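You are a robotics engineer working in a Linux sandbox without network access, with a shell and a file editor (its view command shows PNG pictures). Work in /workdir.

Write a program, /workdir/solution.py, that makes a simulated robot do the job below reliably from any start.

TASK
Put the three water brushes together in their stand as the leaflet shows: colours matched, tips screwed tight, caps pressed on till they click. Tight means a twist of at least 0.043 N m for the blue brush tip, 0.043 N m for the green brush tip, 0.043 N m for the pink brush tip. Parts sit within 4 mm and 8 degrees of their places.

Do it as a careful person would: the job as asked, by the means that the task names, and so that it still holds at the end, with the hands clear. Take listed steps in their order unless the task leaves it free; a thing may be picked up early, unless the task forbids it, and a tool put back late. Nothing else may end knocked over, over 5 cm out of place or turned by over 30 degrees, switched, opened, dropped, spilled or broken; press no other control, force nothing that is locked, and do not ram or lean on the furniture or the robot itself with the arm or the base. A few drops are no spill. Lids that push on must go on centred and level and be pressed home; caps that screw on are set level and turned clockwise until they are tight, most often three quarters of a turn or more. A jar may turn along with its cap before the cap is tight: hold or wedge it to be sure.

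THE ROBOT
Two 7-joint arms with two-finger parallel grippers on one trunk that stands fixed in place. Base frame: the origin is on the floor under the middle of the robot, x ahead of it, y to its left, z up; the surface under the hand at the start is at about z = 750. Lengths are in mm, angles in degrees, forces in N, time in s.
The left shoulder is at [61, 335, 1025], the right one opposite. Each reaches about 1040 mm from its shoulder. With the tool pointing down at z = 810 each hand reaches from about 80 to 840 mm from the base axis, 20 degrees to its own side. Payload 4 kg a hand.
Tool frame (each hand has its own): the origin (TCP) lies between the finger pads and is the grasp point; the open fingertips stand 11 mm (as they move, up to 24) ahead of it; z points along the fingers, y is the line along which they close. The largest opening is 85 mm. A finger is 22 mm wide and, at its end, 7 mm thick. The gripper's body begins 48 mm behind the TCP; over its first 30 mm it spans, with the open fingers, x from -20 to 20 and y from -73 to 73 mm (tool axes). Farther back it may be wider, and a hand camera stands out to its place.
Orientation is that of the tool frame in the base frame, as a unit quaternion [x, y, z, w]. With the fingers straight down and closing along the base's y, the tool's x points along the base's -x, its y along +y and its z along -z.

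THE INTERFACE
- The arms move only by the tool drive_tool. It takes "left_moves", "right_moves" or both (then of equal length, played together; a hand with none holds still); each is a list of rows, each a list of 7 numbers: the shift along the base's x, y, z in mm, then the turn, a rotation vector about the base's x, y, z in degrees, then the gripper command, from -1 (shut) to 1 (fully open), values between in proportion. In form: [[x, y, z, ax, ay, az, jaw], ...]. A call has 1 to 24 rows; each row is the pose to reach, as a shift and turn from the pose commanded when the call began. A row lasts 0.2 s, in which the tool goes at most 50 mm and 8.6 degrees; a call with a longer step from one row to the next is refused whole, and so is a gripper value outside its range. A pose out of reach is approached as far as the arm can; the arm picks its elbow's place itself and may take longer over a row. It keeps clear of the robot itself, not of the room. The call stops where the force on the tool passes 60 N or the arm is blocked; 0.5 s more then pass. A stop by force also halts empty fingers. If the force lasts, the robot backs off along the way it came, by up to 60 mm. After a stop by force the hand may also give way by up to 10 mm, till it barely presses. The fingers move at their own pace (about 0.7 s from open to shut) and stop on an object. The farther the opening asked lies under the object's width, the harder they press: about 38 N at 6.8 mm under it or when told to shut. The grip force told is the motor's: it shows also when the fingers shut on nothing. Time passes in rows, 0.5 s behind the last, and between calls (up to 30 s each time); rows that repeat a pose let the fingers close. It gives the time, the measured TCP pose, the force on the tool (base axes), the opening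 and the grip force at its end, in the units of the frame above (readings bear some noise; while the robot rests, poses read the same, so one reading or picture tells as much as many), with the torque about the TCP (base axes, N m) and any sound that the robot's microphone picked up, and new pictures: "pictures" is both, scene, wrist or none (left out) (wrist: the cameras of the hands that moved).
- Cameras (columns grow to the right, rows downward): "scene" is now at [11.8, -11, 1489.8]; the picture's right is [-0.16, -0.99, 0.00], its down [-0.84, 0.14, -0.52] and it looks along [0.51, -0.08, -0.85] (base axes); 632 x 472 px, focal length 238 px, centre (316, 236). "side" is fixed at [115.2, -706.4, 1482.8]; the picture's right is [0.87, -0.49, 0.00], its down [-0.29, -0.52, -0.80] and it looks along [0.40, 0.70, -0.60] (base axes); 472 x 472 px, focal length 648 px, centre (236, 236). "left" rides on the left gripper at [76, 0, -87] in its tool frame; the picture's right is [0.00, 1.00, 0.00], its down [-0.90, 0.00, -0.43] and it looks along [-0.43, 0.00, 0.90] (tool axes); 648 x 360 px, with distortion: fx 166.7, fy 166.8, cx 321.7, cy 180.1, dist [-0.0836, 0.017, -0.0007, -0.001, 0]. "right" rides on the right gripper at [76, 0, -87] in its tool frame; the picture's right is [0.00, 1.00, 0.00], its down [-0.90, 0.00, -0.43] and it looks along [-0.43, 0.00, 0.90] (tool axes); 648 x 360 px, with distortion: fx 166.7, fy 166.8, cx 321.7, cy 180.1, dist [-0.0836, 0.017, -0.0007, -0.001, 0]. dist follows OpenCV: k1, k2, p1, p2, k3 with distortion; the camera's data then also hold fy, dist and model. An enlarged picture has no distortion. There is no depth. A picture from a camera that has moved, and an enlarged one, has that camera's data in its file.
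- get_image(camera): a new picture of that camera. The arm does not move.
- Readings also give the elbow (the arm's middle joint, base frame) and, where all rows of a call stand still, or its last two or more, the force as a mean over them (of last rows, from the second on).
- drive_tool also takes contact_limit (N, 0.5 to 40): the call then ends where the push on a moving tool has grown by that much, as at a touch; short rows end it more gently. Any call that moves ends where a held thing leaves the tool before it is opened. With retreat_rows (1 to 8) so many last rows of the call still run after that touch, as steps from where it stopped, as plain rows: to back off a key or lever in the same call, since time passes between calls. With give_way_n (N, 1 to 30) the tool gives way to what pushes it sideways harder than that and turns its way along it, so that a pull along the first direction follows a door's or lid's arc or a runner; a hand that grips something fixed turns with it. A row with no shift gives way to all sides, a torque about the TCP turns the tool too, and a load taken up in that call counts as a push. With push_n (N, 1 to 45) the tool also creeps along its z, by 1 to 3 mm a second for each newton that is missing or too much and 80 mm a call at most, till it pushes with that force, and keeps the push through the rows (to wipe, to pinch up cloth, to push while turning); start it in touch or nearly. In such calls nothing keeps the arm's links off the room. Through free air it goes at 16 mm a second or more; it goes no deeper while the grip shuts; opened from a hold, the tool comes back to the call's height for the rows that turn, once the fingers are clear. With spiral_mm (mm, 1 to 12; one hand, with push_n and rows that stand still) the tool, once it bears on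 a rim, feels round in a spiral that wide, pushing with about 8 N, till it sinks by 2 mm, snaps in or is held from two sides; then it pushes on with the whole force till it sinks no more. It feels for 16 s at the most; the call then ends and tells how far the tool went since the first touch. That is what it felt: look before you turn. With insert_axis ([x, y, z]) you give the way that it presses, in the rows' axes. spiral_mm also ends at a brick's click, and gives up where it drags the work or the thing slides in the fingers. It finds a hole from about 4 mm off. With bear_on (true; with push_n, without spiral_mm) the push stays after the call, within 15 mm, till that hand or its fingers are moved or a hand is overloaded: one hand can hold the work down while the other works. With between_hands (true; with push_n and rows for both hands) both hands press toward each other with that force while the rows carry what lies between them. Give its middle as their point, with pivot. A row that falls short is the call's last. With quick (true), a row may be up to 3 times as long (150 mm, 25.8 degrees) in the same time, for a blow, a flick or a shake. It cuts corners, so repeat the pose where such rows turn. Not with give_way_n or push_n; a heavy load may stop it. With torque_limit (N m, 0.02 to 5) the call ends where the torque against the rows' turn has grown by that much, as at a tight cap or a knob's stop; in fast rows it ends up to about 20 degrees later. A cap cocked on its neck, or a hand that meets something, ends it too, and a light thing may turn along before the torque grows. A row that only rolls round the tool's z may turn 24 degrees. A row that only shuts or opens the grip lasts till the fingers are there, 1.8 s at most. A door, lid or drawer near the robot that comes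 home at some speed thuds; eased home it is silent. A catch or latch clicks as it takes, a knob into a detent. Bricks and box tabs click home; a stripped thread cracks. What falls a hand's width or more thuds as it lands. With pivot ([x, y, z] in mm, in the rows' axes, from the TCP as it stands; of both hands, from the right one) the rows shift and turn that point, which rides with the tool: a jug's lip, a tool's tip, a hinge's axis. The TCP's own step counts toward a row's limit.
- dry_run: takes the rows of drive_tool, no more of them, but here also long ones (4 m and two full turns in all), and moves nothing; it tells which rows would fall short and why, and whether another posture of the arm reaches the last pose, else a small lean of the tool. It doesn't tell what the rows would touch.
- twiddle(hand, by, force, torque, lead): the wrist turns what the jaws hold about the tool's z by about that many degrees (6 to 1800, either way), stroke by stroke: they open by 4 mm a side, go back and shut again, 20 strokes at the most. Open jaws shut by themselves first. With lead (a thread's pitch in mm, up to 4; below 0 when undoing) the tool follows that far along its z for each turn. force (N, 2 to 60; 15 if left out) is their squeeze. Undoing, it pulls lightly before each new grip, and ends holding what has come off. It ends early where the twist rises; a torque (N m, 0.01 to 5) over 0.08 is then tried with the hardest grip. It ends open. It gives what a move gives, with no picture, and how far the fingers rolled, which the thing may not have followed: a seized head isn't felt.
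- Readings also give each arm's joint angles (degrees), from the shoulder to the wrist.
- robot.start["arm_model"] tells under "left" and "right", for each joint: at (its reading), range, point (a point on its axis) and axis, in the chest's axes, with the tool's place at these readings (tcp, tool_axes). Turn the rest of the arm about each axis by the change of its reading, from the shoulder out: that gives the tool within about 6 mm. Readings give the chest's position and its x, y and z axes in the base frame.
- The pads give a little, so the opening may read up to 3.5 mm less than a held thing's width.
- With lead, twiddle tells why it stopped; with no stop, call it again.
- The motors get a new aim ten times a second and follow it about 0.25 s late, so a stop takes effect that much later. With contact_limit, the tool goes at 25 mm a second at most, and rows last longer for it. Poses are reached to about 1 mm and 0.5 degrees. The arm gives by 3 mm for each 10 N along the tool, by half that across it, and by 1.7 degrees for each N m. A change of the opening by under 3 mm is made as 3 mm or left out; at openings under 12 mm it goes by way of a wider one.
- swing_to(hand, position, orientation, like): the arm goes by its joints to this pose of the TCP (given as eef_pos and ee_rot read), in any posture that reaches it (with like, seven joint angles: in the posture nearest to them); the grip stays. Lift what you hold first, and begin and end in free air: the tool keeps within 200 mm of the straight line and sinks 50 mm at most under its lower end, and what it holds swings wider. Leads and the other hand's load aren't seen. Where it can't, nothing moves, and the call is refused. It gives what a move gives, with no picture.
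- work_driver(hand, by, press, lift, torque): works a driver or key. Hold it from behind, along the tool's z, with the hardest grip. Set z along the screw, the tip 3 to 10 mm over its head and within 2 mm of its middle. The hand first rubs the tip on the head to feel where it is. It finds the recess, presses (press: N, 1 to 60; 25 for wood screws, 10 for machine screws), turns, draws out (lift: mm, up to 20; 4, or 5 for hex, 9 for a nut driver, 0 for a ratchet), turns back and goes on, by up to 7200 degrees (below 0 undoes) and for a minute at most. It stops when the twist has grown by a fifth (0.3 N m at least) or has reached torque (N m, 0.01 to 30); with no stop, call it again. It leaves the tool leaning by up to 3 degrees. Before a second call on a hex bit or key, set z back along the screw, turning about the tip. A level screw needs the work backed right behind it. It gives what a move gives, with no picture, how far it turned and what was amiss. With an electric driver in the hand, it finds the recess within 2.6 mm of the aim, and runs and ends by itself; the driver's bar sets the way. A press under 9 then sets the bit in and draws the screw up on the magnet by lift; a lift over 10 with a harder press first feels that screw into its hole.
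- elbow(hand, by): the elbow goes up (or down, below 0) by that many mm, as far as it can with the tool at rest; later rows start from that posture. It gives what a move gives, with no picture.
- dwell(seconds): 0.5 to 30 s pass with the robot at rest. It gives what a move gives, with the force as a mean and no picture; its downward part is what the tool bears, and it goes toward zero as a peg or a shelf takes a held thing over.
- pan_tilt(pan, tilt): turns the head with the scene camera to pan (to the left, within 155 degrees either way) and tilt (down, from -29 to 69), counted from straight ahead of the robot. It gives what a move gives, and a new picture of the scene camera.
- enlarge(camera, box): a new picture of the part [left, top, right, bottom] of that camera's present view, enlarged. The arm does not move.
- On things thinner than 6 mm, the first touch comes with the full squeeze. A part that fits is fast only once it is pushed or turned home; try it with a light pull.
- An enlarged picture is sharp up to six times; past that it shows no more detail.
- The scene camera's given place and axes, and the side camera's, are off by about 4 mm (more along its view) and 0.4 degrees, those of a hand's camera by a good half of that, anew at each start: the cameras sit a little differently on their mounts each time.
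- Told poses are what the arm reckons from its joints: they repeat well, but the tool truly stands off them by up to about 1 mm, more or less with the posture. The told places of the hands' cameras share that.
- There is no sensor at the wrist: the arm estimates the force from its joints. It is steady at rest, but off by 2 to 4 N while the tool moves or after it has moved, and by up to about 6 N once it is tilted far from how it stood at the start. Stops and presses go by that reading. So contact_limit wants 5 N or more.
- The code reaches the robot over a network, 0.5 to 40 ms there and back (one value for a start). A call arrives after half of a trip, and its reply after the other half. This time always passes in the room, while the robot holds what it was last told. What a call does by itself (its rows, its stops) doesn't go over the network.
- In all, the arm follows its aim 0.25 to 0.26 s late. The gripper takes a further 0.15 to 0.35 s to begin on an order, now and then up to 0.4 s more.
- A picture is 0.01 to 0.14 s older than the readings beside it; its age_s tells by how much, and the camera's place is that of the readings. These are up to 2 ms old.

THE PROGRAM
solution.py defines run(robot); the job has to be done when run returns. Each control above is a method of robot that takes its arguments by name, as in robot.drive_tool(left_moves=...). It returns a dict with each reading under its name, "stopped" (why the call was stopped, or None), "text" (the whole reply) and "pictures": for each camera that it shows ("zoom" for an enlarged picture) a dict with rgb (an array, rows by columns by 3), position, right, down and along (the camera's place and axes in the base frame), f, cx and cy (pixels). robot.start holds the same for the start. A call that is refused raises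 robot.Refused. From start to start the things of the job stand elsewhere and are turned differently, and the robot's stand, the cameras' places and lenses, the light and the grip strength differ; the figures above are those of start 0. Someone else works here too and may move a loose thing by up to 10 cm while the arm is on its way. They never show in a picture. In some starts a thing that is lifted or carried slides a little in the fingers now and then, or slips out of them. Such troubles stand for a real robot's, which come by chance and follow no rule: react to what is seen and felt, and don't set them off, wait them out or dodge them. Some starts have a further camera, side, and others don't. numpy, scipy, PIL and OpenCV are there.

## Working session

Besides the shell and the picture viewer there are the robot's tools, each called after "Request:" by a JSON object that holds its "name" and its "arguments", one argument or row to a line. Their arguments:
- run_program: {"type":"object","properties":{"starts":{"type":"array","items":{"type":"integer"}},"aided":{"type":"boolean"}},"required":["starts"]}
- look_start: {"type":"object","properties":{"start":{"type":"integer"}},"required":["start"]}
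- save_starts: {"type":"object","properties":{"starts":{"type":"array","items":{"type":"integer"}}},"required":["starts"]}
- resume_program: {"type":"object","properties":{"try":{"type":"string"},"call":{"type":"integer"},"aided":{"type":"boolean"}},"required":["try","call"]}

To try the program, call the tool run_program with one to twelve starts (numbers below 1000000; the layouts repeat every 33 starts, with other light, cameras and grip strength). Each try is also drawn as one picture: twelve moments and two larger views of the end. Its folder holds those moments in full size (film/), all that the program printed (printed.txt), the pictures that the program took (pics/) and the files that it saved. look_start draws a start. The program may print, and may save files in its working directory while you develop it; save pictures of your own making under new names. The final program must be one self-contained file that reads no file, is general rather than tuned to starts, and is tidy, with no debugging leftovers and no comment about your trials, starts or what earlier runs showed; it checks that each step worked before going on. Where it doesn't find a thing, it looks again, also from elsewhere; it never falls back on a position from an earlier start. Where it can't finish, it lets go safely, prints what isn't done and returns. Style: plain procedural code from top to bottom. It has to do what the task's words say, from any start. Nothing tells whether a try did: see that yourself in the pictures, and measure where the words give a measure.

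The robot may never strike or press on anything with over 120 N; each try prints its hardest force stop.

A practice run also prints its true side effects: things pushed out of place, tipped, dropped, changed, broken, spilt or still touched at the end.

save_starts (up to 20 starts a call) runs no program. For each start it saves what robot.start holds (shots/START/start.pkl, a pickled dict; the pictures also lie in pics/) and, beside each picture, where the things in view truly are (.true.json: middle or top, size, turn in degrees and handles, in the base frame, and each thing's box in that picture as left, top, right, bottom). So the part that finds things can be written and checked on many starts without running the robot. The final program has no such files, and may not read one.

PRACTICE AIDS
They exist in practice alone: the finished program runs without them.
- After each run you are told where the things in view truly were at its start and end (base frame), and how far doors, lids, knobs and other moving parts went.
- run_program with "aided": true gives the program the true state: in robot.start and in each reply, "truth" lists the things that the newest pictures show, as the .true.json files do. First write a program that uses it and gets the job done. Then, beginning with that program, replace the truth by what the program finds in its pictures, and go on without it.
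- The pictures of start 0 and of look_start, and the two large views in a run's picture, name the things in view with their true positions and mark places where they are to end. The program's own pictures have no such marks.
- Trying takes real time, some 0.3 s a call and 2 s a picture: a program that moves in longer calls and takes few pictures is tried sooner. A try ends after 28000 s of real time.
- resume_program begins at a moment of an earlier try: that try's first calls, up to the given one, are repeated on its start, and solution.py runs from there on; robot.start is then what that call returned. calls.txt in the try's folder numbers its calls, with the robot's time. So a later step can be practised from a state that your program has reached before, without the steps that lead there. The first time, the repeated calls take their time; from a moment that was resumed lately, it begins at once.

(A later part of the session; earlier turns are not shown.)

```bash
cd /workdir && cat dev/src/20_arms.py dev/src/30_move.py
```

```text
# ---------------------------------------------------------------- the arms' kinematics

def learn_arm(start, hand):
    """The arm's joints and tool as they stand with all joint angles at zero."""
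    model = start["arm_model"][hand]
    points = np.array(list(model["point"]) + [model["tcp"]], float)
    axes = np.array(model["axis"], float)
    tool = np.array(model["tool_axes"], float).T
    for i in range(7):
        R = turn(axes[i], -model["at"][i])
        points[i + 1:] = (points[i + 1:] - points[i]) @ R.T + points[i]
        axes[i + 1:] = axes[i + 1:] @ R.T
        tool = R @ tool
    return {"points": points + start["chest position"], "axes": np.round(axes), "tool": np.round(tool),
            "range": np.array(model["range"], float)}


def chain(arm, q):
    """For rows of joint angles: the joints' places (the last is the TCP), their axes, the tool's axes."""
    q = np.atleast_2d(q)
    R = np.broadcast_to(np.eye(3), (len(q), 3, 3))
    places, axes = [np.broadcast_to(arm["points"][0], (len(q), 3))], []
    for i in range(7):
        axes.append(R @ arm["axes"][i])
        R = R @ turn(arm["axes"][i], q[:, i])
        places.append(places[-1] + R @ (arm["points"][i + 1] - arm["points"][i]))
    return np.stack(places, 1), np.stack(axes, 1), R @ arm["tool"]


def follow(arm, q, p, R, steps=5):
    """Moves postures by the least joint motion till the tool is at (p, R); also tells which get there."""
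    q = np.array(np.atleast_2d(q), float)
    for _ in range(steps):
        places, axes, tool = chain(arm, q)
        miss = np.c_[(p - places[:, 7]) / 300, np.radians(rotvec(R @ tool.transpose(0, 2, 1)))]
        J = np.concatenate([np.cross(axes, places[:, 7:] - places[:, :7]) / 300, axes], 2)
        step = J @ np.linalg.solve(J.transpose(0, 2, 1) @ J + 1e-4 * np.eye(6), miss[..., None])
        q += np.degrees(np.clip(step[..., 0], -0.4, 0.4))
    return q, (norm(miss) < 0.004) & (joint_room(arm, q) > 2)


def joint_room(arm, q):
    """Degrees that the joint nearest to its end has left."""
    return np.minimum(q - arm["range"][:, 0], arm["range"][:, 1] - q).min(-1)


def postures(arm, p, R, swivels=(-55, -35, -17, 0, 17, 35, 55)):
    """Elbow-up postures for many tool poses: (which pose, joint angles)."""
    p, R = np.reshape(p, (-1, 3)), np.reshape(R, (-1, 3, 3))
    heights = arm["points"][[1, 3, 5, 7], 2]
    upper, fore, hand = np.diff(heights)
    wrist = p - hand * R[:, :, 2] - np.r_[arm["points"][0, :2], heights[0]]
    which = np.repeat(np.flatnonzero((norm(wrist) < upper + fore - 4) & (norm(wrist) > 250)), len(swivels))
    swivel = np.radians(np.resize(swivels, len(which)))[:, None]
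    wrist, span = wrist[which], norm(wrist[which])[:, None]
    axes = frame(wrist, UP + 0.01 * EX)
    along = (upper ** 2 - fore ** 2 + span ** 2) / (2 * span)
    out = np.cos(swivel) * axes[:, :, 0] + np.sin(swivel) * axes[:, :, 1]
    elbow = along * axes[:, :, 2] + np.sqrt(upper ** 2 - along ** 2) * out
    found = []
    for shoulder in (1, -1):
        q1, q2 = bearing(shoulder * elbow), shoulder * angle_between(elbow, UP)
        R2 = turn(UP, q1) @ turn(EY, q2)
        forearm = np.einsum("nji,nj->ni", R2, wrist - elbow)
        q3, q4 = bearing(forearm), angle_between(forearm, UP)
        rest = (R2 @ turn(UP, q3) @ turn(EY, q4)).transpose(0, 2, 1) @ R[which] @ arm["tool"].T
        for bend in (1, -1):
            q5, q6 = bearing(bend * rest[:, :, 2]), bend * angle_between(rest[:, :, 2], UP)
            q7 = bearing(bend * rest[:, 2] * [-1, 1, 1])
            found.append(np.c_[q1, q2, q3, q4, q5, q6, q7] * arm["axes"].sum(1))
    which, q = np.tile(which, 4), np.concatenate(found)
    keep = joint_room(arm, q) > 4
    if not keep.any():
        return which[keep], q[keep]
    which = which[keep]
    q, reached = follow(arm, q[keep], p[which], R[which], 4)
    return which[reached], q[reached]


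def awkwardness(arm, q):
    """Cost of postures near a joint's end, with a straight wrist or elbow, or with the elbow swung low."""
    q = np.atleast_2d(q)
    return (4 * np.maximum(22 - joint_room(arm, q), 0) + 3 * np.maximum(25 - np.abs(q[:, 5]), 0)
            + 2 * np.maximum(35 - q[:, 3], 0) + 0.5 * np.maximum(np.abs(q[:, 1]) - 55, 0)
            + 1.5 * np.maximum(12 - np.abs(q[:, 1]), 0) + 0.15 * np.abs(q[:, 0]) + 0.1 * np.abs(q[:, 4]))


def joint_travel(q0, q1):
    d = np.abs(q1 - q0) * [1.3, 1.3, 1.2, 1.2, 1.0, 1.0, 0.8]
    return 0.6 * d.max(-1) + 0.4 * norm(d)


# ---------------------------------------------------------------- the robot's outline

def finger_end(opening):
    """How far the fingertips stand ahead of the TCP."""
    return FINGER_END - 57 + np.sqrt(57 ** 2 - (opening / 2 - 6.4) ** 2)


def hand_balls(opening, fine=False):
    """Balls (x, y, z, radius; tool frame) that cover the hand; fine ones follow the fingers closely."""
    y, z = opening / 2, finger_end(opening)
    if fine:
        finger = [(x, y + 3.5, z - back, 3.5) for x in (-8, -3, 3, 8) for back in (3.2, 8, 14, 20, 27, 34)]
        finger += [(x, y + 9.5 + 0.3 * back, z - 9.5 - back, 3.5) for x in (-4.5, 4.5) for back in (0, 5, 10, 16, 22)]
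        finger += [(x, y + out, z - back, 9) for x in (-5, 5) for out, back in ((8, 42), (18, 42), (27, 47))]
        finger += [(x, 0.6 * y + 37, z - 64, 12) for x in (-3, 3)] + [(x, 14, -62, 15) for x in (-6, 6)]
    else:
        finger = [(0, y + 4, z - 10, 13), (0, y + 7, z - 27, 14), (0, y + 19, z - 47, 19), (0, 0.6 * y + 35, z - 66, 18),
                  (0, 16, -68, 25)]
    finger = np.array(finger + [(0, 0.25 * y + 50, z - 90, 16), (0, 22, -85, 24), (58, 28, -151, 28)], float)
    body = [(0, 0, -back, 42) for back in (122, 150, 185, 220, 255)]
    body += [(-42, 0, -92, 19), (-42, 0, -110, 19), (80, 0, -97, 22), (52, 0, -113, 13), (58, 0, -151, 28)]
    return np.concatenate([finger, finger * [1, -1, 1, 1], body])


def arm_balls(arm, q, tool_balls):
    """Centres and radii of balls that cover the arm and what is fixed to its tool."""
    places, _, R = chain(arm, q)
    links = [places[:, 1] + t * (places[:, 3] - places[:, 1]) for t in np.linspace(0.3, 1, 5)]
    links += [places[:, 3] + t * (places[:, 5] - places[:, 3]) for t in np.linspace(0.2, 1, 5)]
    tool = places[:, 7:] + tool_balls[:, :3] @ R.transpose(0, 2, 1)
    return np.concatenate([np.stack(links, 1), tool], 1), np.r_[[56] * 5, [50] * 4, 58, tool_balls[:, 3]]


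def ball_gap(centres, radii, other_centres, other_radii):
    """Least gap between each set of balls and one other set."""
    square = (centres ** 2).sum(-1)[..., None] + (other_centres ** 2).sum(-1) - 2 * centres @ other_centres.T
    return (np.sqrt(np.maximum(square, 0)) - radii[:, None] - other_radii).min((-1, -2))


def trunk_solids(job):
    """The mast, the head and the arms' feet."""
    solids = [rod(np.array([-40.0, 0, 0]), np.eye(3), 45, 700, 1450), rod(np.zeros(3), np.eye(3), 110, 1420, 1580)]
    for hand in HANDS:
        shoulder = job["arm"][hand]["points"][1]
        solids.append(rod(shoulder, np.eye(3), 55, -300, 50))
    return solids


def tool_balls(job, hand):
    """The hand as it is now, with what it holds."""
    balls = hand_balls(job["now"][hand + "_width"])
    part = job["held"].get(hand)
    if part is not None:
        heights = np.linspace(6, length(part) - 6, 5)[:, None]
        balls = np.r_[balls, np.c_[part["grip_p"] + heights * part["grip_R"][:, 2], np.full(5, 11.0)]]
    return balls


def other_arm_balls(job, hand):
    other = OTHER[hand]
    centres, radii = arm_balls(job["arm"][other], joints(job, other), tool_balls(job, other))
    return centres[0], radii


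def free_room(job, hand, q, balls, others=None):
    """Least gap of postures to the room, the trunk and (unless others is False) the other arm."""
    centres, radii = arm_balls(job["arm"][hand], q, balls)
    gap = np.minimum(clearance(centres[:, 9:], radii[9:], room_solids(job)),
                     clearance(centres[:, 4:], radii[4:], trunk_solids(job)) - 15)
    gap = np.minimum(gap, (centres[:, :9, 2] - radii[:9]).min(1) - job["table_z"] - 60)
    if job["board"] is not None:
        gap = np.minimum(gap, clearance(centres[:, :9], radii[:9], [leaflet_solid(job)]))
    if others is not False:
        gap = np.minimum(gap, ball_gap(centres, radii, *(others or other_arm_balls(job, hand))) - 20)
    return gap


# ---------------------------------------------------------------- moving

def note(job, reply):
    """Keeps the newest readings."""
    job["now"].update({name: value for name, value in reply.items() if name != "pictures"})
    return reply


def joints(job, hand):
    return np.array(job["now"][hand + "_joint angles"], float)


def tool_pose(job, hand):
    now = job["now"]
    return np.array(now[hand + "_eef_pos"], float), Rotation.from_quat(now[hand + "_ee_rot"]).as_matrix()


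def jaw_for(opening):
    return float(np.clip(2 * opening / FULL_OPENING - 1, -1, 1))


def set_jaw(job, hand, opening):
    """Drives the fingers to an opening and returns the opening that they reach."""
    job["jaw"][hand] = jaw_for(opening)
    note(job, job["robot"].drive_tool(**{hand + "_moves": [[0, 0, 0, 0, 0, 0, job["jaw"][hand]]]}))
    return job["now"][hand + "_width"]


def drive(job, hand, p, R=None, step=25.0, rest=0, **options):
    """Moves the tool in a straight line, by step mm a row; returns the last reply."""
    p0, R0 = job["aim"][hand]
    R = R0 if R is None else R
    shift, swing = p - p0, rotvec(R @ R0.T)
    count = int(max(norm(shift) / step, norm(swing) / 6)) + 1
    calls = -(-count // (24 - rest))
    count = -(-count // calls)
    shares = np.minimum(np.arange(1, count + rest + 1), count)[:, None] / (count * calls)
    rows = np.c_[shares * shift, shares * swing, np.full(len(shares), job["jaw"][hand])].tolist()
    for call in range(calls):
        reply = note(job, job["robot"].drive_tool(**{hand + "_moves": rows}, **options))
        if reply["stopped"]:
            break
    at, axes = tool_pose(job, hand)
    if reply["stopped"] or norm(at - p) > 6 or norm(rotvec(axes @ R.T)) > 3:
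        share = (at - p0) @ shift / max(shift @ shift, 1e-6)
        on_line = p0 + share * shift, from_rotvec(np.clip(share, 0, 1) * swing) @ R0
        close = norm(at - on_line[0]) < 2.5 and norm(rotvec(axes @ on_line[1].T)) < 1.5
        job["aim"][hand] = on_line if close else (at, axes)
    else:
        job["aim"][hand] = p, R
    return reply


def shift_tool(job, hand, shift, **options):
    return drive(job, hand, job["aim"][hand][0] + shift, **options)


def between(q0, q1, count):
    return q0[..., None, :] + np.linspace(0, 1, count)[:, None] * (q1 - q0)[..., None, :]


def find_way(job, hand, goal, margin=18.0):
    """Postures that lead to the goal through free air, keeping the tool near its straight line."""
    arm, start, balls = job["arm"][hand], joints(job, hand), tool_balls(job, hand)
    ends = chain(arm, [start, goal])[0][:, 7]
    end_gaps = np.minimum(free_room(job, hand, [start, goal], balls) - 1.5, margin)
    straight_weight = 1.0 if job["held"].get(hand) is not None else 0.25
    random = np.random.default_rng(len(job["now"]["text"]) + int(job["now"]["time_s"] * 10))
    for tries, spread, stops in ((1, 0, 1), (120, 14, 2), (250, 28, 2), (400, 45, 3)):
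        ways = np.repeat(between(start, goal, stops + 2)[None], tries, 0)
        ways[:, 1:-1] += spread * (random.normal(size=(tries, 1, 7)) + 0.5 * random.normal(size=(tries, stops, 7)))
        if spread:
            pulled = ways[:tries * 2 // 3, 1:-1]
            wanted = between(ends[0], ends[1], stops + 2)[1:-1] + random.uniform(0, 5 * spread, (len(pulled), 1, 1)) * UP
            pulled[:] = bring_tcp(arm, pulled.reshape(-1, 7), wanted.reshape(-1, 3)).reshape(pulled.shape)
        ways = ways[(joint_room(arm, ways[:, 1:-1]) > 2).all(1)]
        path = between(ways[:, :-1], ways[:, 1:], 6).reshape(len(ways), -1, 7)
        tcp = chain(arm, path.reshape(-1, 7))[0][:, 7].reshape(len(ways), -1, 3)
        detour = norm(np.diff(tcp, axis=1)).sum(1) - norm(ends[1] - ends[0])
        cost = joint_travel(ways[:, :-1], ways[:, 1:]).sum(1) + straight_weight * detour
        if not spread and straight_weight * detour.max(initial=0) > 90:
            continue
        for way in ways[np.argsort(cost)[:150]]:
            path = np.concatenate([between(a, b, int(joint_travel(a, b) / 1.5) + 2) for a, b in zip(way, way[1:])])
            needed = np.minimum(margin, np.minimum(end_gaps[0] + 0.8 * joint_travel(path, start),
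                                                   end_gaps[1] + 0.8 * joint_travel(path, goal)))
            if all((free_room(job, hand, path[::n], balls) >= needed[::n]).all() for n in (7, 1)):
                return way if spread else way[[0, -1]]
    raise Setback("no free way for the %s arm" % hand)


def bring_tcp(arm, q, p):
    """Moves postures till the TCP is at p, however the tool points."""
    for _ in range(6):
        places, axes, _ = chain(arm, q)
        J = np.cross(axes, places[:, 7:] - places[:, :7])
        step = J @ np.linalg.solve(J.transpose(0, 2, 1) @ J + 400 * np.eye(3), (p - places[:, 7])[..., None])
        q = q + np.degrees(np.clip(step[..., 0], -0.3, 0.3))
    return q


def swing_through(job, hand, way):
    """Goes by the joints along the postures, in legs that bulge little."""
    arm = job["arm"][hand]
    for q0, q1 in zip(way, way[1:]):
        tcp = chain(arm, between(q0, q1, 9))[0][:, 7]
        bulge = max(norm(tcp - between(tcp[0], tcp[-1], 9)).max() / 80, (tcp[[0, -1], 2].min() - tcp[:, 2].min()) / 25)
        legs = int(max(np.sqrt(bulge), np.abs(q1 - q0).max() / 150)) + 1
        for q in between(q0, q1, legs + 1)[1:]:
            places, _, R = chain(arm, q)
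            try:
                reply = note(job, job["robot"].swing_to(
                    hand=hand, position=places[0, 7].tolist(), like=q.tolist(),
                    orientation=Rotation.from_matrix(R[0]).as_quat().tolist()))
            except job["robot"].Refused:
                return False
            job["aim"][hand] = tool_pose(job, hand) if reply["stopped"] else (places[0, 7], R[0])
            if reply["stopped"]:
                raise Setback("the %s arm was stopped on its way: %s" % (hand, reply["stopped"]))
            if np.abs(joints(job, hand) - q).max() > 20:
                return False
    return True


def travel(job, hand, goal):
    """Takes the arm to a posture through free air."""
    for margin in (18.0, 26.0, 36.0):
        if joint_travel(joints(job, hand), goal) < 0.7 or swing_through(job, hand, find_way(job, hand, goal, margin)):
            return
        note(job, job["robot"].dwell(seconds=0.5))
    raise Setback("the %s arm did not take the way that was planned" % hand)


def best_posture(job, hand, p, R, extra_cost=0.0, margin=18.0):
    """The easiest free posture for any of the tool poses, and which pose it is."""
    arm = job["arm"][hand]
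    which, q = postures(arm, p, R)
    extra_cost = np.broadcast_to(extra_cost, len(np.reshape(p, (-1, 3))))
    cost = extra_cost[which] + awkwardness(arm, q) + 0.4 * joint_travel(joints(job, hand), q)
    order = np.argsort(cost)
    for first in range(0, len(order), 100):
        batch = order[first:first + 100]
        free = batch[free_room(job, hand, q[batch], tool_balls(job, hand)) > margin]
        if len(free):
            return q[free[0]], which[free[0]]
    raise Setback("the %s arm can't reach a pose that is needed" % hand)


def park(job, hand):
    """Takes the hand to its own side, out of the other's way and out of the head's view."""
    p = np.array([230.0, 560.0 * SIDE[hand], job["table_z"] + 330])
    if norm(tool_pose(job, hand)[0] - p) > 30:
        R = frame(np.tile(-UP, (8, 1)), heading(np.arange(8) * 45.0))
        travel(job, hand, best_posture(job, hand, np.tile(p, (8, 1)), R)[0])
```

```bash
cd /workdir && cat dev/src/40_see.py dev/src/50_find.py
```

```text
# ---------------------------------------------------------------- pictures

HUES = {"blue": (-0.69, 0.72), "green": (-0.77, -0.64), "pink": (0.88, 0.47)}


def chroma(rgb):
    return np.log((rgb[..., [0, 2]] + 8) / (rgb[..., 1:2] + 8))


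def likeness(rgb, paint):
    """How well colours go with a paint, from 0 to 1."""
    red, blue = np.moveaxis(chroma(rgb), -1, 0)
    if paint in HUES:
        a, b = HUES[paint]
        value = (a * red + b * blue - 1.2 * np.abs(a * blue - b * red)) / 0.45
    elif paint == "wood":
        value = (red - blue - 0.04) / 0.2
    elif paint == "brown":
        value = np.minimum((red - 0.1) / 0.15, 1 - blue / 0.2)
    else:
        value = np.log(200 / (rgb.mean(-1) + 8)) / 1.8
    return np.clip(value, 0, 1)


def camera_pose(shot):
    return np.array(shot["position"], float), frame(np.array(shot["along"], float), np.array(shot["right"], float))


def learn_camera(job, name, shot):
    """Keeps a camera's lens, colour cast and place (a hand's camera: in the tool frame)."""
    p, R = camera_pose(shot)
    if name in HANDS:
        at, axes = tool_pose(job, name)
        p, R = (p - at) @ axes, axes.T @ R
    colours = shot["rgb"].reshape(-1, 3).astype(float)
    red, blue = np.median(chroma(colours[(colours.min(1) > 50) & (colours.max(1) < 250)]), 0)
    job["cameras"][name] = {"p": p, "R": R, "f": shot["f"], "c": np.array([shot["cx"], shot["cy"]]),
                            "dist": shot.get("dist", np.zeros(2))[:2], "size": np.array(shot["rgb"].shape[1::-1]),
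                            "gains": np.exp([-red, 0, -blue]), "error": np.zeros(3)}


def camera_now(job, name):
    camera = job["cameras"][name]
    at, axes = tool_pose(job, name) if name in HANDS else (np.zeros(3), np.eye(3))
    return at + axes @ camera["p"], axes @ camera["R"]


def robot_balls(job, eye):
    """Balls that cover what the robot hides from an eye."""
    balls = []
    for hand in HANDS:
        centres, radii = arm_balls(job["arm"][hand], joints(job, hand), hand_balls(job["now"][hand + "_width"], True))
        centres = centres[0]
        centres[10:] += tool_pose(job, hand)[0] - chain(job["arm"][hand], joints(job, hand))[0][0, 7]
        balls.append(np.c_[centres, radii])
    balls = np.concatenate(balls)
    return balls[norm(balls[:, :3] - eye) > balls[:, 3] + 20]


def as_picture(job, name, shot):
    camera = job["cameras"][name]
    p, R = camera_pose(shot)
    p = p + R @ camera["error"]
    return {"camera": name, "time": job["now"]["time_s"], "p": p, "R": R, "f": shot["f"], "c": np.array([shot["cx"], shot["cy"]]) - 0.5,
            "rgb": cv2.GaussianBlur((shot["rgb"] * camera["gains"]).astype(np.float32), (0, 0), 0.7),
            "balls": robot_balls(job, p), "doubt": 0.3 if name in HANDS else 2.0}


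def raw_pixels(job, name, points):
    camera = job["cameras"][name]
    p, R = camera_now(job, name)
    rays = (points - p) @ R
    flat = rays[..., :2] / np.maximum(rays[..., 2:], 0.4 * norm(rays)[..., None])
    square = (flat ** 2).sum(-1, keepdims=True)
    return camera["c"] + camera["f"] * flat * (1 + camera["dist"][0] * square + camera["dist"][1] * square ** 2)


def enlarged(job, name, centre, zoom):
    size = job["cameras"][name]["size"]
    span = np.round(size / zoom)
    corner = np.clip(np.round(centre - span / 2), 0, size - span)
    reply = job["robot"].enlarge(camera=name, box=[int(v) for v in (*corner, *(corner + span))])
    return as_picture(job, name, reply["pictures"]["zoom"])


def look(job, name, points, margin):
    """The closest picture that shows the points, and margin mm round them."""
    pixels = raw_pixels(job, name, np.reshape(points, (-1, 1, 3)) + margin * np.r_[np.eye(3), -np.eye(3)]).reshape(-1, 2)
    zoom = (job["cameras"][name]["size"] / np.ptp(pixels, axis=0)).min()
    return enlarged(job, name, (pixels.min(0) + pixels.max(0)) / 2, np.clip(zoom, 1.6, 6))


def look_over(job, name, points, zoom):
    """Pictures that together show the area which the points span."""
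    size = job["cameras"][name]["size"]
    pixels = np.clip(raw_pixels(job, name, points), 0.12 * size * [name in HANDS, 0], size * [0.88 if name in HANDS else 1, 1])
    low, high, span = pixels.min(0), pixels.max(0), 0.92 * size / zoom
    counts = np.ceil((high - low) / span).astype(int).clip(1)
    shares = [(np.arange(count) + 0.5) / count for count in counts]
    return [enlarged(job, name, low + (high - low) * [u, v], zoom) for u in shares[0] for v in shares[1]]


def project(picture, points):
    """Pixels and depths of points."""
    rays = (points - picture["p"]) @ picture["R"]
    return picture["c"] + picture["f"] * rays[..., :2] / np.maximum(rays[..., 2:], 1.0), rays[..., 2]


def colours_at(image, pixels):
    pixels = pixels.astype(np.float32)
    return cv2.remap(image, pixels[..., 0], pixels[..., 1], cv2.INTER_LINEAR, borderMode=cv2.BORDER_REPLICATE)


def in_picture(picture, pixels, border=0.0):
    return ((pixels >= border) & (pixels <= np.array(picture["rgb"].shape[1::-1]) - 1 - border)).all(-1)


# ---------------------------------------------------------------- fitting outlines to pictures

def known_things(job):
    return [one for one in (job["board"], job["stand"]) if one is not None] + job["parts"]


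def behind_balls(eye, points, balls):
    rays = unit(points - eye)
    along = np.minimum(rays @ (balls[:, :3] - eye).T, norm(points - eye)[:, None]).clip(0)
    square = norm(balls[:, :3] - eye) ** 2 - 2 * along * (rays @ (balls[:, :3] - eye).T) + along ** 2
    return (square < balls[:, 3] ** 2).any(1)


def behind_piece(eye, points, one, solid):
    """Which points are hidden by a piece of a thing."""
    eye, points = (eye - one["p"]) @ one["R"], (points - one["p"]) @ one["R"]
    rays = unit(points - eye)
    near = norm(np.cross(rays, solid["centre"] - eye)) < solid["reach"]
    normals, offsets = solid["planes"][:, :3], solid["planes"][:, 3]
    start, end = normals @ eye + offsets, (points - rays)[near] @ normals.T + offsets
    share = start / np.where(np.abs(start - end) < 1e-9, 1e-9, start - end)
    enter = np.where(end < start, share, 0).max(1, initial=0)
    leave = np.where(end < start, 1, share).min(1, initial=1)
    near[near] = enter < leave
    return near


def outline(picture, one, solid, others):
    """Points on the part of a piece's outline that is in sight, and the outline's normals in the picture."""
    points = one["p"] + solid["points"] @ one["R"].T
    pixels, depth = project(picture, points)
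    if depth.min() < 10:
        lines = (points[:, None] + np.linspace(0, 1, 12)[:, None, None, None] * (points - points[:, None])).reshape(-1, 3)
        points = lines[project(picture, lines)[1] > 30]
        pixels, depth = project(picture, points)
    if len(points) < 4:
        return np.zeros((0, 3)), np.zeros((0, 2))
    first = cv2.convexHull(pixels.astype(np.float32), returnPoints=False)[:, 0]
    second = np.roll(first, -1)
    way = np.r_[0, np.cumsum(norm(pixels[second] - pixels[first]))]
    stops = np.arange(1.5, way[-1], 4.0)
    side = np.searchsorted(way, stops) - 1
    a, b, share = first[side], second[side], (stops - way[side]) / np.diff(way)[side]
    shown = in_picture(picture, pixels[a] + share[:, None] * (pixels[b] - pixels[a]), 4)
    a, b, share = a[shown], b[shown], share[shown]
    share = share * depth[a] / (share * depth[a] + (1 - share) * depth[b])
    points = points[a] + share[:, None] * (points[b] - points[a])
    normals = unit(pixels[b] - pixels[a])[:, ::-1] * [1, -1]
    hidden = behind_balls(picture["p"], points, picture["balls"]) if one["kind"] != "pads" else np.zeros(len(a), bool)
    for other in others:
        for cover in shape(other["kind"], other["colour"]):
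            if other is not one or cover is not solid:
                hidden |= behind_piece(picture["p"], points, other, cover)
    return points[~hidden], normals[~hidden]


def edges_across(picture, pixels, normals, paint, reach):
    """Offsets and strengths (0 to 1) of the edges that lie up to reach pixels off an outline."""
    steps = np.arange(-reach - 3, reach + 4.0)
    spots = pixels[:, None] + steps[:, None] * normals[:, None]
    along = 1.5 * normals[:, None, ::-1] * [1, -1]
    rgb = sum(colours_at(picture["rgb"], spots + side * along) for side in (-1, 0, 1)) / 3
    slope = norm(rgb[:, 3:-1] - rgb[:, 1:-3])
    before, peak, after = slope[:, :-2], slope[:, 1:-1], slope[:, 2:]
    offsets = steps[3:-3] + np.clip((before - after) / np.minimum(2 * (before - 2 * peak + after), -1e-6), -0.5, 0.5)
    contrast = peak / (rgb[:, 3:-3].mean(-1) + 25)
    strength = np.where((peak >= before) & (peak > after), contrast ** 2 / (contrast ** 2 + 0.06 ** 2), 0)
    if paint in ("white", "clear"):
        return offsets, strength * np.clip(1.6 - 3 * norm(chroma(rgb[:, 1:-5])), 0.1, 1)
    alike = likeness(rgb, paint)
    return offsets, strength * np.clip(2.5 * (alike[:, :-6] - alike[:, 6:]), 0, 1)


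def leeway(things, pictures, pivot, axes, shifts, turns):
    """Things that move as one in a fit: by about shifts (mm) along the axes and turns about them."""
    moves = np.zeros((6, 6))
    moves[:3, :3], moves[3:, 3:] = axes * shifts, axes * np.radians(turns)
    return {"things": things, "pictures": pictures, "pivot": np.array(pivot, float), "moves": moves,
            "poses": [(one["p"], one["R"]) for one in things], "amounts": np.zeros(6)}


def move_group(group, amounts):
    shift, swing = np.split(group["moves"] @ amounts, 2)
    R = Rotation.from_rotvec(swing).as_matrix()
    for one, (p0, R0) in zip(group["things"], group["poses"]):
        one["p"], one["R"] = group["pivot"] + shift + R @ (p0 - group["pivot"]), R @ R0
    group["amounts"] = amounts


def viewpoint(picture):
    return picture["camera"], picture["time"]


def sightings(job, groups, views, reach):
    """For each piece in each picture: the edges near its outline, and how the outline moves with the unknowns."""
    fitted = [one for group in groups for one in group["things"]]
    things = fitted + [one for one in known_things(job) if not any(one is other for other in fitted)]
    found = []
    for g, group in enumerate(groups):
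        for picture in group["pictures"]:
            k = 6 * len(groups) + 3 * views.index(viewpoint(picture))
            others = [one for one in things if one["state"] != "held" or picture.get("fresh")]
            for one in group["things"]:
                for solid in shape(one["kind"], one["colour"]):
                    points, normals = outline(picture, one, solid, others) if solid["paint"] else ([], [])
                    if len(points) < 3:
                        continue
                    pixels, depth = project(picture, points)
                    scale = picture["f"] / np.median(depth)
                    pull = np.c_[picture["f"] * normals, -((pixels - picture["c"]) * normals).sum(1)] / depth[:, None]
                    pull = pull @ picture["R"].T
                    rates = np.zeros((len(points), 6 * len(groups) + 3 * len(views)))
                    lever = points - group["pivot"] - group["moves"][:3] @ group["amounts"]
                    rates[:, 6 * g:6 * g + 6] = np.c_[pull, np.cross(lever, pull)] @ group["moves"]
                    rates[:, k:k + 3] = -pull * picture["doubt"]
                    offsets, strength = edges_across(picture, pixels, normals, solid["paint"], int(reach * scale) + 3)
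                    found.append({"group": group, "picture": picture, "thing": one, "paint": solid["paint"], "scale": scale,
                                  "rates": rates, "offsets": offsets, "strength": strength, "pixels": pixels})
    return found


def best_edges(seen, expected, width):
    """For each outline point the likeliest edge's offset, and its weight."""
    match = seen["strength"] * np.exp(-0.5 * ((seen["offsets"] - expected[:, None]) / width) ** 2)
    best = np.arange(len(match)), match.argmax(1)
    return seen["offsets"][best], match[best]


def fit(job, groups, reach=4.0):
    """Moves the groups, and the cameras a little, till their outlines lie on the pictures' edges.

    Each group gets a "match": the share of its outline that has an edge under it.
    """
    pictures = list({id(picture): picture for group in groups for picture in group["pictures"]}.values())
    places, views = [picture["p"] for picture in pictures], list(dict.fromkeys(map(viewpoint, pictures)))
    unknowns = np.r_[np.concatenate([group["amounts"] for group in groups]), np.zeros(3 * len(views))]
    for widest, narrowest in ((reach, reach / 3), (reach / 2, 0.2), (0.4, 0.1)):
        found = sightings(job, groups, views, 1.5 * widest)
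        step, swells = np.zeros(len(unknowns)), np.zeros(len(found))
        for width in np.geomspace(widest, narrowest, 6):
            stiffness, load, fitted = np.eye(len(unknowns)), -unknowns, []
            for seen, swell in zip(found, swells):
                rates = seen["rates"]
                offsets, weights = best_edges(seen, rates @ step + swell, 0.8 + width * seen["scale"])
                weights = weights / (1.5 + 0.5 * width * seen["scale"]) ** 2
                firmness = weights.sum() + 1 / (0.3 + 0.1 * seen["scale"]) ** 2
                mean_rate, mean_offset = weights @ rates / firmness, weights @ offsets / firmness
                stiffness = stiffness + (rates.T * weights) @ (rates - mean_rate)
                load = load + (rates.T * weights) @ (offsets - mean_offset)
                fitted.append((mean_rate, mean_offset))
            step = np.linalg.solve(stiffness, load)
            swells = [mean_offset - mean_rate @ step for mean_rate, mean_offset in fitted]
        unknowns = unknowns + step
        for group, amounts in zip(groups, unknowns[:6 * len(groups)].reshape(-1, 6)):
            move_group(group, amounts)
        errors = dict(zip(views, unknowns[6 * len(groups):].reshape(-1, 3)))
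        for picture, place in zip(pictures, places):
            picture["p"] = place + picture["doubt"] * errors[viewpoint(picture)]
    for seen, swell in zip(found, swells):
        seen["weights"] = best_edges(seen, seen["rates"] @ step + swell, 0.8 + 0.15 * seen["scale"])[1]
    for group in groups:
        weights = np.concatenate([seen["weights"] for seen in found if seen["group"] is group] + [np.zeros(10)])
        group["match"] = weights.mean()
    for picture, place in zip(pictures, places):
        picture["shift"], picture["p"] = picture["p"] - place, place
    return found


# ---------------------------------------------------------------- finding things in pictures

def top_view(pictures, p, R, low, high, step, covers=()):
    """Pictures from one viewpoint, laid out on the level plane of frame (p, R); covers are (thing, piece) pairs."""
    x, y = np.meshgrid(np.arange(low[0], high[0], step), np.arange(low[1], high[1], step))
    points = p + np.stack([x, y, 0 * x], -1) @ R.T
    rgb, shown = np.zeros(points.shape, np.float32), np.zeros(x.shape, bool)
    for picture in pictures:
        pixels, depth = project(picture, points)
        colours, inside = colours_at(picture["rgb"], pixels), in_picture(picture, pixels) & (depth > 0)
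        both = inside & shown
        if both.sum() > 50:
            colours *= np.median(rgb[both].sum(-1) / (colours[both].sum(-1) + 1))
        rgb[inside & ~shown] = colours[inside & ~shown]
        shown |= inside
    eye, grid = pictures[0]["p"], points[1::3, 1::3]
    hidden = behind_balls(eye, grid.reshape(-1, 3), pictures[0]["balls"])
    for one, solid in covers:
        hidden |= behind_piece(eye, grid.reshape(-1, 3), one, solid)
    hidden = cv2.resize(hidden.reshape(grid.shape[:2]).astype(np.float32), x.shape[::-1])
    return {"points": points, "rgb": rgb, "shown": shown & (hidden < 0.05), "step": step, "R": R, "eye": eye}


def matches(view, layers, score_of, angles, count=1, apart=15.0):
    """The best places of a template in a top view, as (score, point, direction).

    score_of gets a function that gives a layer's mean over a rectangle (x, y, length, width) of the template.
    """
    rows, columns = view["shown"].shape
    size, step = int(np.hypot(rows, columns)), view["step"]
    best, best_angle = np.full((rows, columns), -9.0), np.zeros((rows, columns))
    for angle in angles:
        axes = turn(UP, angle)[:2, :2]
        warp = np.c_[axes, np.array([columns, rows]) / 2 - axes @ [size / 2, size / 2]]
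        turned = {name: cv2.warpAffine(layer.astype(np.float32), warp, (size, size), flags=cv2.INTER_LINEAR | cv2.WARP_INVERSE_MAP)
                  for name, layer in layers.items()}

        def mean(name, x, y, long, wide):
            blurred = cv2.blur(turned[name], (int(long / step) | 1, int(wide / step) | 1))
            return np.roll(blurred, (-round(y / step), -round(x / step)), (0, 1))

        score = cv2.warpAffine(score_of(mean), warp, (columns, rows))
        best_angle[score > best], best = angle, np.maximum(best, score)
    found = []
    for _ in range(count):
        peak = np.unravel_index(best.argmax(), best.shape)
        found.append((best[peak], view["points"][peak], view["R"] @ heading(best_angle[peak])))
        best[norm(view["points"] - view["points"][peak]) < apart] = -9
    return found


def paint_layers(view, paints):
    return {paint: likeness(view["rgb"], paint) * view["shown"] for paint in paints}


def board_template(mean):
    """Wood up to the leaflet's foot, none round it, and paper behind it."""
    half = LEAFLET_FOOT / 2
    rim = mean("wood", -half - 14, 0, 20, 440) + sum(mean("wood", 0, y, 300, 24) for y in (-246, 246))
    return (mean("wood", 0, 0, LEAFLET_FOOT, BOARD_WIDTH) - 0.2 * rim - 0.3 * mean("wood", half + 50, 0, 90, 380)
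            + 0.2 * mean("bright", half + 90, 0, 160, 380))


def stand_template(mean):
    dots = sum(mean(name, *(SOCKETS[name] + DOT_OFFSET)[:2], 9, 9) for name in COLOURS)
    return mean("brown", 0, 0, 66, 204) + dots / 3


def barrel_template(mean):
    return mean("paint", 0, 0, 80, 13) - 0.2 * mean("paint", 0, 0, 100, 40)


def tip_template(mean):
    return mean("paint", 0, 0, 23, 9) - 0.3 * np.maximum(mean("paint", -21, 0, 8, 9), mean("paint", 21, 0, 8, 9))


def cap_template(mean):
    """Two ends that are lighter than what lies round them, with a grey tube between them."""
    ends = []
    for x in (-27, 27):
        around = [mean("light", x, -17, 9, 5), mean("light", x, 17, 9, 5), mean("light", 1.55 * x, 0, 5, 13)]
        ends.append(np.minimum(mean("light", x, 0, 5, 11) - np.median(around, 0), 0.3))
    tube = mean("light", 0, 0, 42, 9) - (mean("light", 0, -14, 46, 4) + mean("light", 0, 14, 46, 4)) / 2
    return 2.5 * np.minimum(*ends) + 1.5 * np.clip(tube, -0.2, 0.15) + 2 * (mean("grey", 0, 0, 54, 9) - 1)


def spot_board(job, picture):
    view = top_view([picture], (job["table_z"] + BOARD_THICKNESS) * UP, np.eye(3), (-50, -800), (1200, 800), 5.0)
    bright = view["rgb"].min(-1) > 1.1 * np.median(view["rgb"].min(-1)[view["shown"]])
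    layers = paint_layers(view, ["wood"]) | {"bright": bright & view["shown"]}
    score, point, direction = matches(view, layers, board_template, np.arange(0, 360, 3))[0]
    return thing("board", point - direction * LEAFLET_FOOT / 2, frame(UP, direction)) if score > 0.35 else None


def fit_fixtures(job, things, pictures, shift, reach):
    """Fits the board or the stand, or both; the parts that are in the stand go with it."""
    groups = []
    for one in things:
        carried = [part for part in job["parts"] if part["state"] != "loose" and part["state"] != "held" and one["kind"] == "stand"]
        pivot = one["p"] + (one["kind"] == "board") * one["R"][:, 0] * LEAFLET_FOOT / 2
        groups.append(leeway([one] + carried, pictures, pivot, np.eye(3), shift, [0, 0, 3]))
    return groups, fit(job, groups, reach)


def spot_stand(job, pictures):
    """The stand's pose from its dots, or None."""
    board = job["board"]
    view = top_view(pictures, board["p"] + 2 * STAND_HALF[2] * UP, board["R"], (-60, -380), (420, 380), 2.0,
                    [(board, shape("board", None)[1])])
    score, point, direction = matches(view, paint_layers(view, COLOURS + ("brown",)), stand_template, np.arange(0, 360, 3))[0]
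    return (point, frame(UP, direction)) if score > 0.9 else None


def floor_height(job, points):
    """Height of the board or the table under points."""
    board = job["board"]
    x, y, _ = np.moveaxis((points - board["p"]) @ board["R"], -1, 0)
    return np.where((x > 0) & (x < BOARD_DEPTH) & (np.abs(y) < BOARD_WIDTH / 2), board["p"][2], job["table_z"])


def lying(job, kind, colour, eye, point, direction):
    """A part as it would lie where the ray from an eye through a point meets it."""
    ray = unit(point - eye)
    centre = point + ray * (job["board"]["p"][2] + WIDTHS[kind] / 2 - point[2]) / ray[2]
    centre = point + ray * (floor_height(job, centre) + WIDTHS[kind] / 2 - point[2]) / ray[2]
    axis = unit(direction - (kind == "tip") * 0.12 * UP)
    return thing(kind, centre - axis * {"barrel": 42, "tip": 12.5, "cap": 30.5}[kind], frame(axis, UP), colour)


def lying_leeway(part, pictures, shift=5.0, lift=2.0):
    level = frame(UP, part["R"][:, 2] + 1e-6 * EX)
    turns = [0.5, 2, 6] if part["kind"] == "barrel" else [0, 6, 8]
    return leeway([part], pictures, middle(part), level, [shift, shift, lift], turns)


def better_way_round(job, parts, pictures, reach):
    """Of guesses at one part, the one that fits the pictures best; it gets that match."""
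    for part in parts:
        group = lying_leeway(part, pictures)
        fit(job, [group], reach)
        part["match"] = group["match"]
    return max(parts, key=lambda part: part["match"])


def spot_parts(job, pictures, kind, colour, count, low=(-110, -420), high=(440, 420)):
    """Likely new parts of one sort in pictures from one viewpoint, the likeliest first."""
    board = job["board"]
    covers = [(one, solid) for one in known_things(job) for solid in shape(one["kind"], one["colour"])
              if solid["paint"] != "wood" and (one["kind"] != "board" or solid["paint"] is None)]
    view = top_view(pictures, board["p"] + 2 * UP, board["R"], low, high, 1.5, covers)
    if kind == "cap":
        red, blue = np.moveaxis(chroma(view["rgb"]), -1, 0)
        layers = {"light": np.log((view["rgb"][..., 2] + 10) / 300) * view["rgb"].any(-1),
                  "grey": np.clip(2 - np.hypot(red, blue) / 0.12, 0, 1) * view["shown"]}
    else:
        layers = {"paint": paint_layers(view, [colour])[colour]}
    template, least = {"barrel": (barrel_template, 0.45), "tip": (tip_template, 0.3), "cap": (cap_template, 0.1)}[kind]
    found = []
    for score, point, direction in matches(view, layers, template, np.arange(0, 180, 7.5), count, 15 if kind == "cap" else 50):
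        if score > least:
            guesses = [lying(job, kind, colour, view["eye"], point, way * direction) for way in (1, -1)]
            part = better_way_round(job, guesses, pictures, 4.0)
            part["score"] = score
            found.append(part)
    return sorted(found, key=lambda part: -part["match"] - 0.5 * part["score"])
```

```bash
cd /workdir && cat dev/lib.py && cat dev/t5.py && cat dev/t7.py && cat dev/t1.py && cat dev/exp1.py
```

```text
# dev helpers: exec'd on top of the concatenated sources
import glob,pickle,json,time,sys,os
src=''.join(open(f).read() for f in sorted(glob.glob('/workdir/dev/src/*.py')))
exec(compile(src,'/workdir/dev/all.py','exec')); open('/workdir/dev/all.py','w').write(src)
np.set_printoptions(precision=2,suppress=True,linewidth=200)
def offline_job(s):
    st=pickle.load(open(f'/workdir/shots/{s}/start.pkl','rb'))
    job=dict(robot=None,now={},held={},table_z=750.,board=None,stand=None,parts=[],cameras={},sounds=[])
    note(job,st); job['arm']={h:learn_arm(st,h) for h in HANDS}
    for c in ('scene','left','right'): learn_camera(job,c,st['pictures'][c])
    return job
def loadshot(fn):
    d=json.load(open(fn[:-4]+'.json')); d['rgb']=cv2.imread(fn)[...,::-1].copy(); return d
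def pic(job,cam,shot,balls=False):
    p=as_picture(job,cam,shot)
    if not balls: p['balls']=np.zeros((0,4))
    return p
def draw(picture,found=None,k=1,things=(),job=None):
    im=cv2.resize(np.clip(picture['rgb'],0,255).astype('u1'),None,fx=k,fy=k,interpolation=cv2.INTER_CUBIC)
    for s in found or []:
        if s['picture'] is picture:
            for px,w in zip(s['pixels'],s['weights']):
                q=(px+.5)*k-.5
                cv2.circle(im,(int(q[0]*16),int(q[1]*16)),12,(255,int(255*min(1,w*1.3)),0),-1,cv2.LINE_AA,4)
    for t in things:
        for so in shape(t['kind'],t['colour']):
            P,n=outline(picture,t,so,known_things(job) if job else [t])
            for px in project(picture,P)[0]:
                q=(px+.5)*k-.5; cv2.circle(im,(int(q[0]*16),int(q[1]*16)),12,(0,255,255),-1,cv2.LINE_AA,4)
    return im
def mont(ims,n,out='/workdir/dev/o.png',sc=1):
    h=max(i.shape[0] for i in ims);w=max(i.shape[1] for i in ims);R=(len(ims)+n-1)//n
    M=np.zeros((R*h,n*w,3),np.uint8)
    for k,i in enumerate(ims): M[k//n*h:k//n*h+i.shape[0],k%n*w:k%n*w+i.shape[1]]=i
    if sc!=1: M=cv2.resize(M,None,fx=sc,fy=sc,interpolation=cv2.INTER_AREA)
    cv2.imwrite(out,M[...,::-1])
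def text(im,t,y=14): cv2.putText(im,str(t),(3,y),0,.5,(255,255,0),1); return im
exec(open('/workdir/dev/lib.py').read())
ims=[]
for s in map(int,sys.argv[1:]):
    job=offline_job(s); d=pickle.load(open(f'runs/006_start{s}/survey.pkl','rb')); t0=time.time()
    learn_camera(job,'scene',d['wide'])
    T=d['truth']; TT={t['name']:t for t in T}
    b=spot_board(job,pic(job,'scene',d['wide'])); job['board']=b
    tiles=[pic(job,'scene',x) for x in d['scene']]
    for x in tiles: x['doubt']=0.01
    p0=b['p'].copy()
    G,f=fit_fixtures(job,[b],tiles,[10,10,.01],12)
    st=thing('stand',*spot_stand(job,tiles)); job['stand']=st
    G2,f2=fit_fixtures(job,[st],tiles,[5,5,.01],4)
    tb=np.array(d['board']['centre'])-260*heading(d['board']['yaw']+90)
    off=(st['p']-TT['water brush stand']['centre'])*[1,1,0]
    if 0: print(s,'board',(p0-tb)[:2],(b['p']-tb)[:2],round(bearing(b['R'][:,0])-d['board']['yaw']-90,1),round(G[0]['match'],2),'stand',off[:2],round((bearing(st['R'][:,0])-TT['water brush stand']['yaw']-90+180)%360-180,1),round(G2[0]['match'],2),round(time.time()-t0,1))
    out=[]
    for kind,col,n in [('barrel',c,1) for c in COLOURS]+[('tip',c,1) for c in COLOURS]+[('cap',None,3)]:
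        c=spot_parts(job,tiles,kind,col,8 if n==3 else 1)
        tr=[np.array(t['centre']) for t in T if kind in t['name'] and (col or '') in t['name']]
        out.append(kind[0]+(col or ' ')[0]+':'+','.join('%.2f/%.2f/%d'%(x['score'],x['match'],min([norm((middle(x)-off-q)[:2]) for q in tr]+[999])) for x in c))
        job['parts']+=[x for x in c[:n] if x['match']>.3]
    print(s,' '.join(out[-1:]),round(time.time()-t0,1))
    if len(sys.argv)<4: ims+=[draw(x,None,1,known_things(job),job) for x in tiles]
if ims: mont(ims,2)
exec(open('/workdir/dev/lib.py').read())
if not os.path.exists('/tmp/views.pkl'):
  V=[]
  for s in (0,2,3,5,8,10,11,13,15,17,18,19):
    job=offline_job(s); d=pickle.load(open(f'runs/006_start{s}/survey.pkl','rb'))
    learn_camera(job,'scene',d['wide'])
    tb=np.array(d['board']['centre'])-260*heading(d['board']['yaw']+90)
    for cam in ('scene','right'):
        if cam not in d: continue
        b=thing('board',tb,turn(UP,d['board']['yaw']+90)); job['board']=b
        if cam!='scene': note(job,d[cam+'_pose'])
        tiles=[pic(job,cam,x,cam!='scene') for x in d[cam]]
        for x in tiles: x['doubt']=0.01
        fit_fixtures(job,[b],tiles,[10,10,.01],12)
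        S=[t for t in d['truth'] if 'stand' in t['name']][0]; off=b['p']-tb
        job['stand']=thing('stand',np.array(S['centre'])+off+18*UP,turn(UP,S['yaw']+90))
        covers=[(one,solid) for one in known_things(job) for solid in shape(one["kind"], one["colour"]) if solid["paint"] != "wood" and (one["kind"] != "board" or solid["paint"] is None)]
        v=top_view(tiles,b['p']+2*UP,b['R'],(-110,-420),(440,420),1.5,covers)
        caps=[]
        for t in d['truth']:
            if 'cap' in t['name']:
                c=np.array(t['centre'])+off; r=c-v['eye']; c=c+r*(764-c[2])/r[2]
                k=np.unravel_index(norm(v['points']-c).argmin(),v['shown'].shape)
                if v['shown'][k]: caps.append(c)
        V.append((s,cam,v,caps))
  pickle.dump(V,open('/tmp/views.pkl','wb'))
V=pickle.load(open('/tmp/views.pkl','rb'))
def tA(mean):
    ends=[]
    for x in (-28,28):
        end=mean('light',x,0,7,11)
        flank=(mean('light',x,-17,9,5)+mean('light',x,17,9,5))/2
        ends.append(np.minimum(end-mean('light',.55*x,0,10,13),.15)+np.minimum(end-flank,.2)+np.minimum(end-mean('light',1.5*x,0,5,13),.15))
    return 2*np.minimum(*ends)+2*(mean('grey',0,0,54,9)-1)
def tB(mean):
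    ends=[]
    for x in (-28,28):
        end=mean('light',x,0,7,11)
        a=[mean('light',.55*x,0,10,13),mean('light',x,-17,9,5),mean('light',x,17,9,5),mean('light',1.5*x,0,5,13)]
        c=[np.minimum(end-k,.2) for k in a]
        ends.append(sum(c)+np.minimum(c[0],np.minimum(c[1],c[2])))
    tube=np.minimum(mean('light',0,0,42,9)-np.maximum(mean('light',0,-13,46,4),mean('light',0,13,46,4)),.08)
    return np.minimum(*ends)+.3*sum(ends)+2*tube+2*(mean('grey',0,0,54,9)-1)
for T in [globals()[a] for a in sys.argv[1:]]:
  for s,cam,view,caps in V:
    red, blue = np.moveaxis(chroma(view["rgb"]), -1, 0)
    layers = {"light": np.log((view["rgb"][..., 2] + 10) / 300) * view["rgb"].any(-1),"grey": np.clip(2 - np.hypot(red, blue) / 0.12, 0, 1) * view["shown"]}
    m=matches(view,layers,T,np.arange(0,180,7.5),8,18)
    good=[round(float(max([sc for sc,p,_ in m if norm((p-c)[:2])<12],default=-1)),2) for c in caps]
    bad=[round(float(sc),2) for sc,p,_ in m if all(norm((p-c)[:2])>12 for c in caps)][:2]
    print(s,cam[0],good,bad,end=' | ' if cam=='scene' else '\n')
  print()
ims=[]
for s,cam,view,caps in V:
    if (s,cam) not in [(5,'scene'),(5,'right'),(8,'scene'),(3,'right'),(15,'scene'),(2,'right')]: continue
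    red, blue = np.moveaxis(chroma(view["rgb"]), -1, 0)
    layers = {"light": np.log((view["rgb"][..., 2] + 10) / 300) * view["rgb"].any(-1),"grey": np.clip(2 - np.hypot(red, blue) / 0.12, 0, 1) * view["shown"]}
    im=cv2.resize(np.clip(view['rgb']*(.6+.4*view['shown'][...,None]),0,255).astype('u1'),None,fx=1.5,fy=1.5)
    for sc,p,dv in matches(view,layers,T,np.arange(0,180,7.5),8,18):
        a,e=[((p+k*30*dv-view['points'][0,0])@view['R'])[:2] for k in (-1,1)]
        cv2.line(im,tuple(a.astype(int)),tuple(e.astype(int)),(255,0,0),1)
    ims.append(np.ascontiguousarray(im.transpose(1,0,2)[::-1,::-1]))
mont(ims,2)
exec(open('/workdir/dev/lib.py').read())
ims=[];res=[]
for s in (0,2,3,5,8,10,11,13,15,17,18,19):
    job=offline_job(s); d=pickle.load(open(f'runs/006_start{s}/survey.pkl','rb'))
    for h in HANDS:
        note(job,d[h+'_fpose']); p,R=tool_pose(job,h)
        pics=[pic(job,h,x) for x in d[h+'_fingers'][:2]]
        for x in pics: x['doubt']=0.01
        pads=thing('pads',p,R); t=time.time()
        g=leeway([pads],pics,p,R,[3,3,3],[.2,.2,.2]); f=fit(job,[g],6)
        e=(pads['p']-p)@R; res.append(e)
        print(s,h,e,round(g['match'],2),job['cameras'][h]['p'],job['now'][h+'_width'],round(time.time()-t,2))
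        if s==3: ims+=[draw(x,f,1.5) for x in pics]
print(np.mean(res,0),np.std(res,0))
mont(ims,2)

np.set_printoptions(precision=2, suppress=True, linewidth=200)
import pickle
def mkjob(robot):
    job=dict(robot=robot,now={},held={},table_z=750.,board=None,stand=None,pegs=[],parts=[])
    note(job,robot.start)
    st=robot.start if 'arm_model' in robot.start else pickle.load(open('/workdir/shots/0/start.pkl','rb'))
    job['arm']={h:learn_arm(st,h) for h in HANDS}
    job['aim']={h:tool_pose(job,h) for h in HANDS}
    job['jaw']={h:jaw_for(job['now'][h+'_width']-(4 if job['now'][h+'_grip_force']>5 else 0)) for h in HANDS}
    job['board']=dict(p=np.array([305.,0,762]),R=np.eye(3)); job['stand']=dict(p=np.array([520.,0,798]),R=np.eye(3))
    return job
CP=HAND_CAMERA; CA=unit([-0.43,0,0.903]); CD=unit([-0.903,0,-0.43]); CR=EY
def zoom(job,h,P,z=6):
    p,R=tool_pose(job,h); d=R.T@(np.array(P)-p)-CP
    x,y=d@CR/(d@CA),d@CD/(d@CA); r2=x*x+y*y; k=1-0.0836*r2+0.017*r2*r2
    u,v=321.7+166.7*x*k,180.1+166.8*y*k; w,hh=324/z,180/z
    return job['robot'].enlarge(camera=h,box=[int(u-w),int(v-hh),int(u-w)+int(2*w),int(v-hh)+int(2*hh)])['pictures']['zoom']
def brief(job,r,h):
    print(' | '.join(l.replace(h+'_','') for l in r['text'].split('\n') if not any(k in l for k in ('chest','head pan','elbow','joint angles','joints allow','ee_rot',OTHER[h]+'_')))[:400])
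def goto(job,h,p,R): travel(job,h,best_posture(job,h,np.array(p,float),R,margin=5)[0])
def grasp_frame(a,theta,flip=1):
    a=unit(a); up=unit(UP-a*a[2]); t=np.radians(theta)
    return frame(-np.cos(t)*up-np.sin(t)*a,flip*a)
def place_frame(az,theta,flip=1):
    hd=heading(az); t=np.radians(theta)
    return frame(np.cos(t)*hd-np.sin(t)*UP,flip*(np.sin(t)*hd+np.cos(t)*UP))
def observe(job,h,P,az,el=20,dist=220,off=8):
    d=heading(az)*np.cos(np.radians(el+off+25))-UP*np.sin(np.radians(el+off+25))
    v=heading(az)*np.cos(np.radians(el))-UP*np.sin(np.radians(el))
    R=frame(d,-UP); goto(job,h,np.array(P)-v*dist-R@CP,R)
def barrel(job,h,c,yaw,sock,theta=40,az=0,off=(0,0)):
    a=-heading(yaw); g=np.array(c)+a*12
    R=grasp_frame(a,theta); p=g-R[:,2]*14
    set_jaw(job,h,30); goto(job,h,p+[0,0,60],R)
    drive(job,h,p+UP*14,R)
    r=drive(job,h,p+[0,0,-10],R,step=2,contact_limit=6); brief(job,r,h)
    shift_tool(job,h,2.5*UP)
    p,R=tool_pose(job,h); b=R.T@(np.array(c)-a*49.5-p)
    set_jaw(job,h,12)
    job['held'][h]=dict(kind='barrel',grip_p=b,grip_R=R.T@frame(a,UP))
    shift_tool(job,h,70*UP)
    R=place_frame(az,theta); p=np.array([*sock,798])+[*off,0]-R@b
    goto(job,h,p+[0,0,40],R)
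    drive(job,h,p+[0,0,5],R)
    zoom(job,h,[*sock,810],3)
    r=drive(job,h,p+[0,0,-40],R,step=3,contact_limit=8); brief(job,r,h); print('depth',p[2]-tool_pose(job,h)[0][2])
    set_jaw(job,h,30); job['held'][h]=None
    shift_tool(job,h,-R[:,2]*50+[0,0,30])
    job['parts'].append(dict(kind='barrel',p=np.array([*sock,770.]),R=np.eye(3),state='set'))
```

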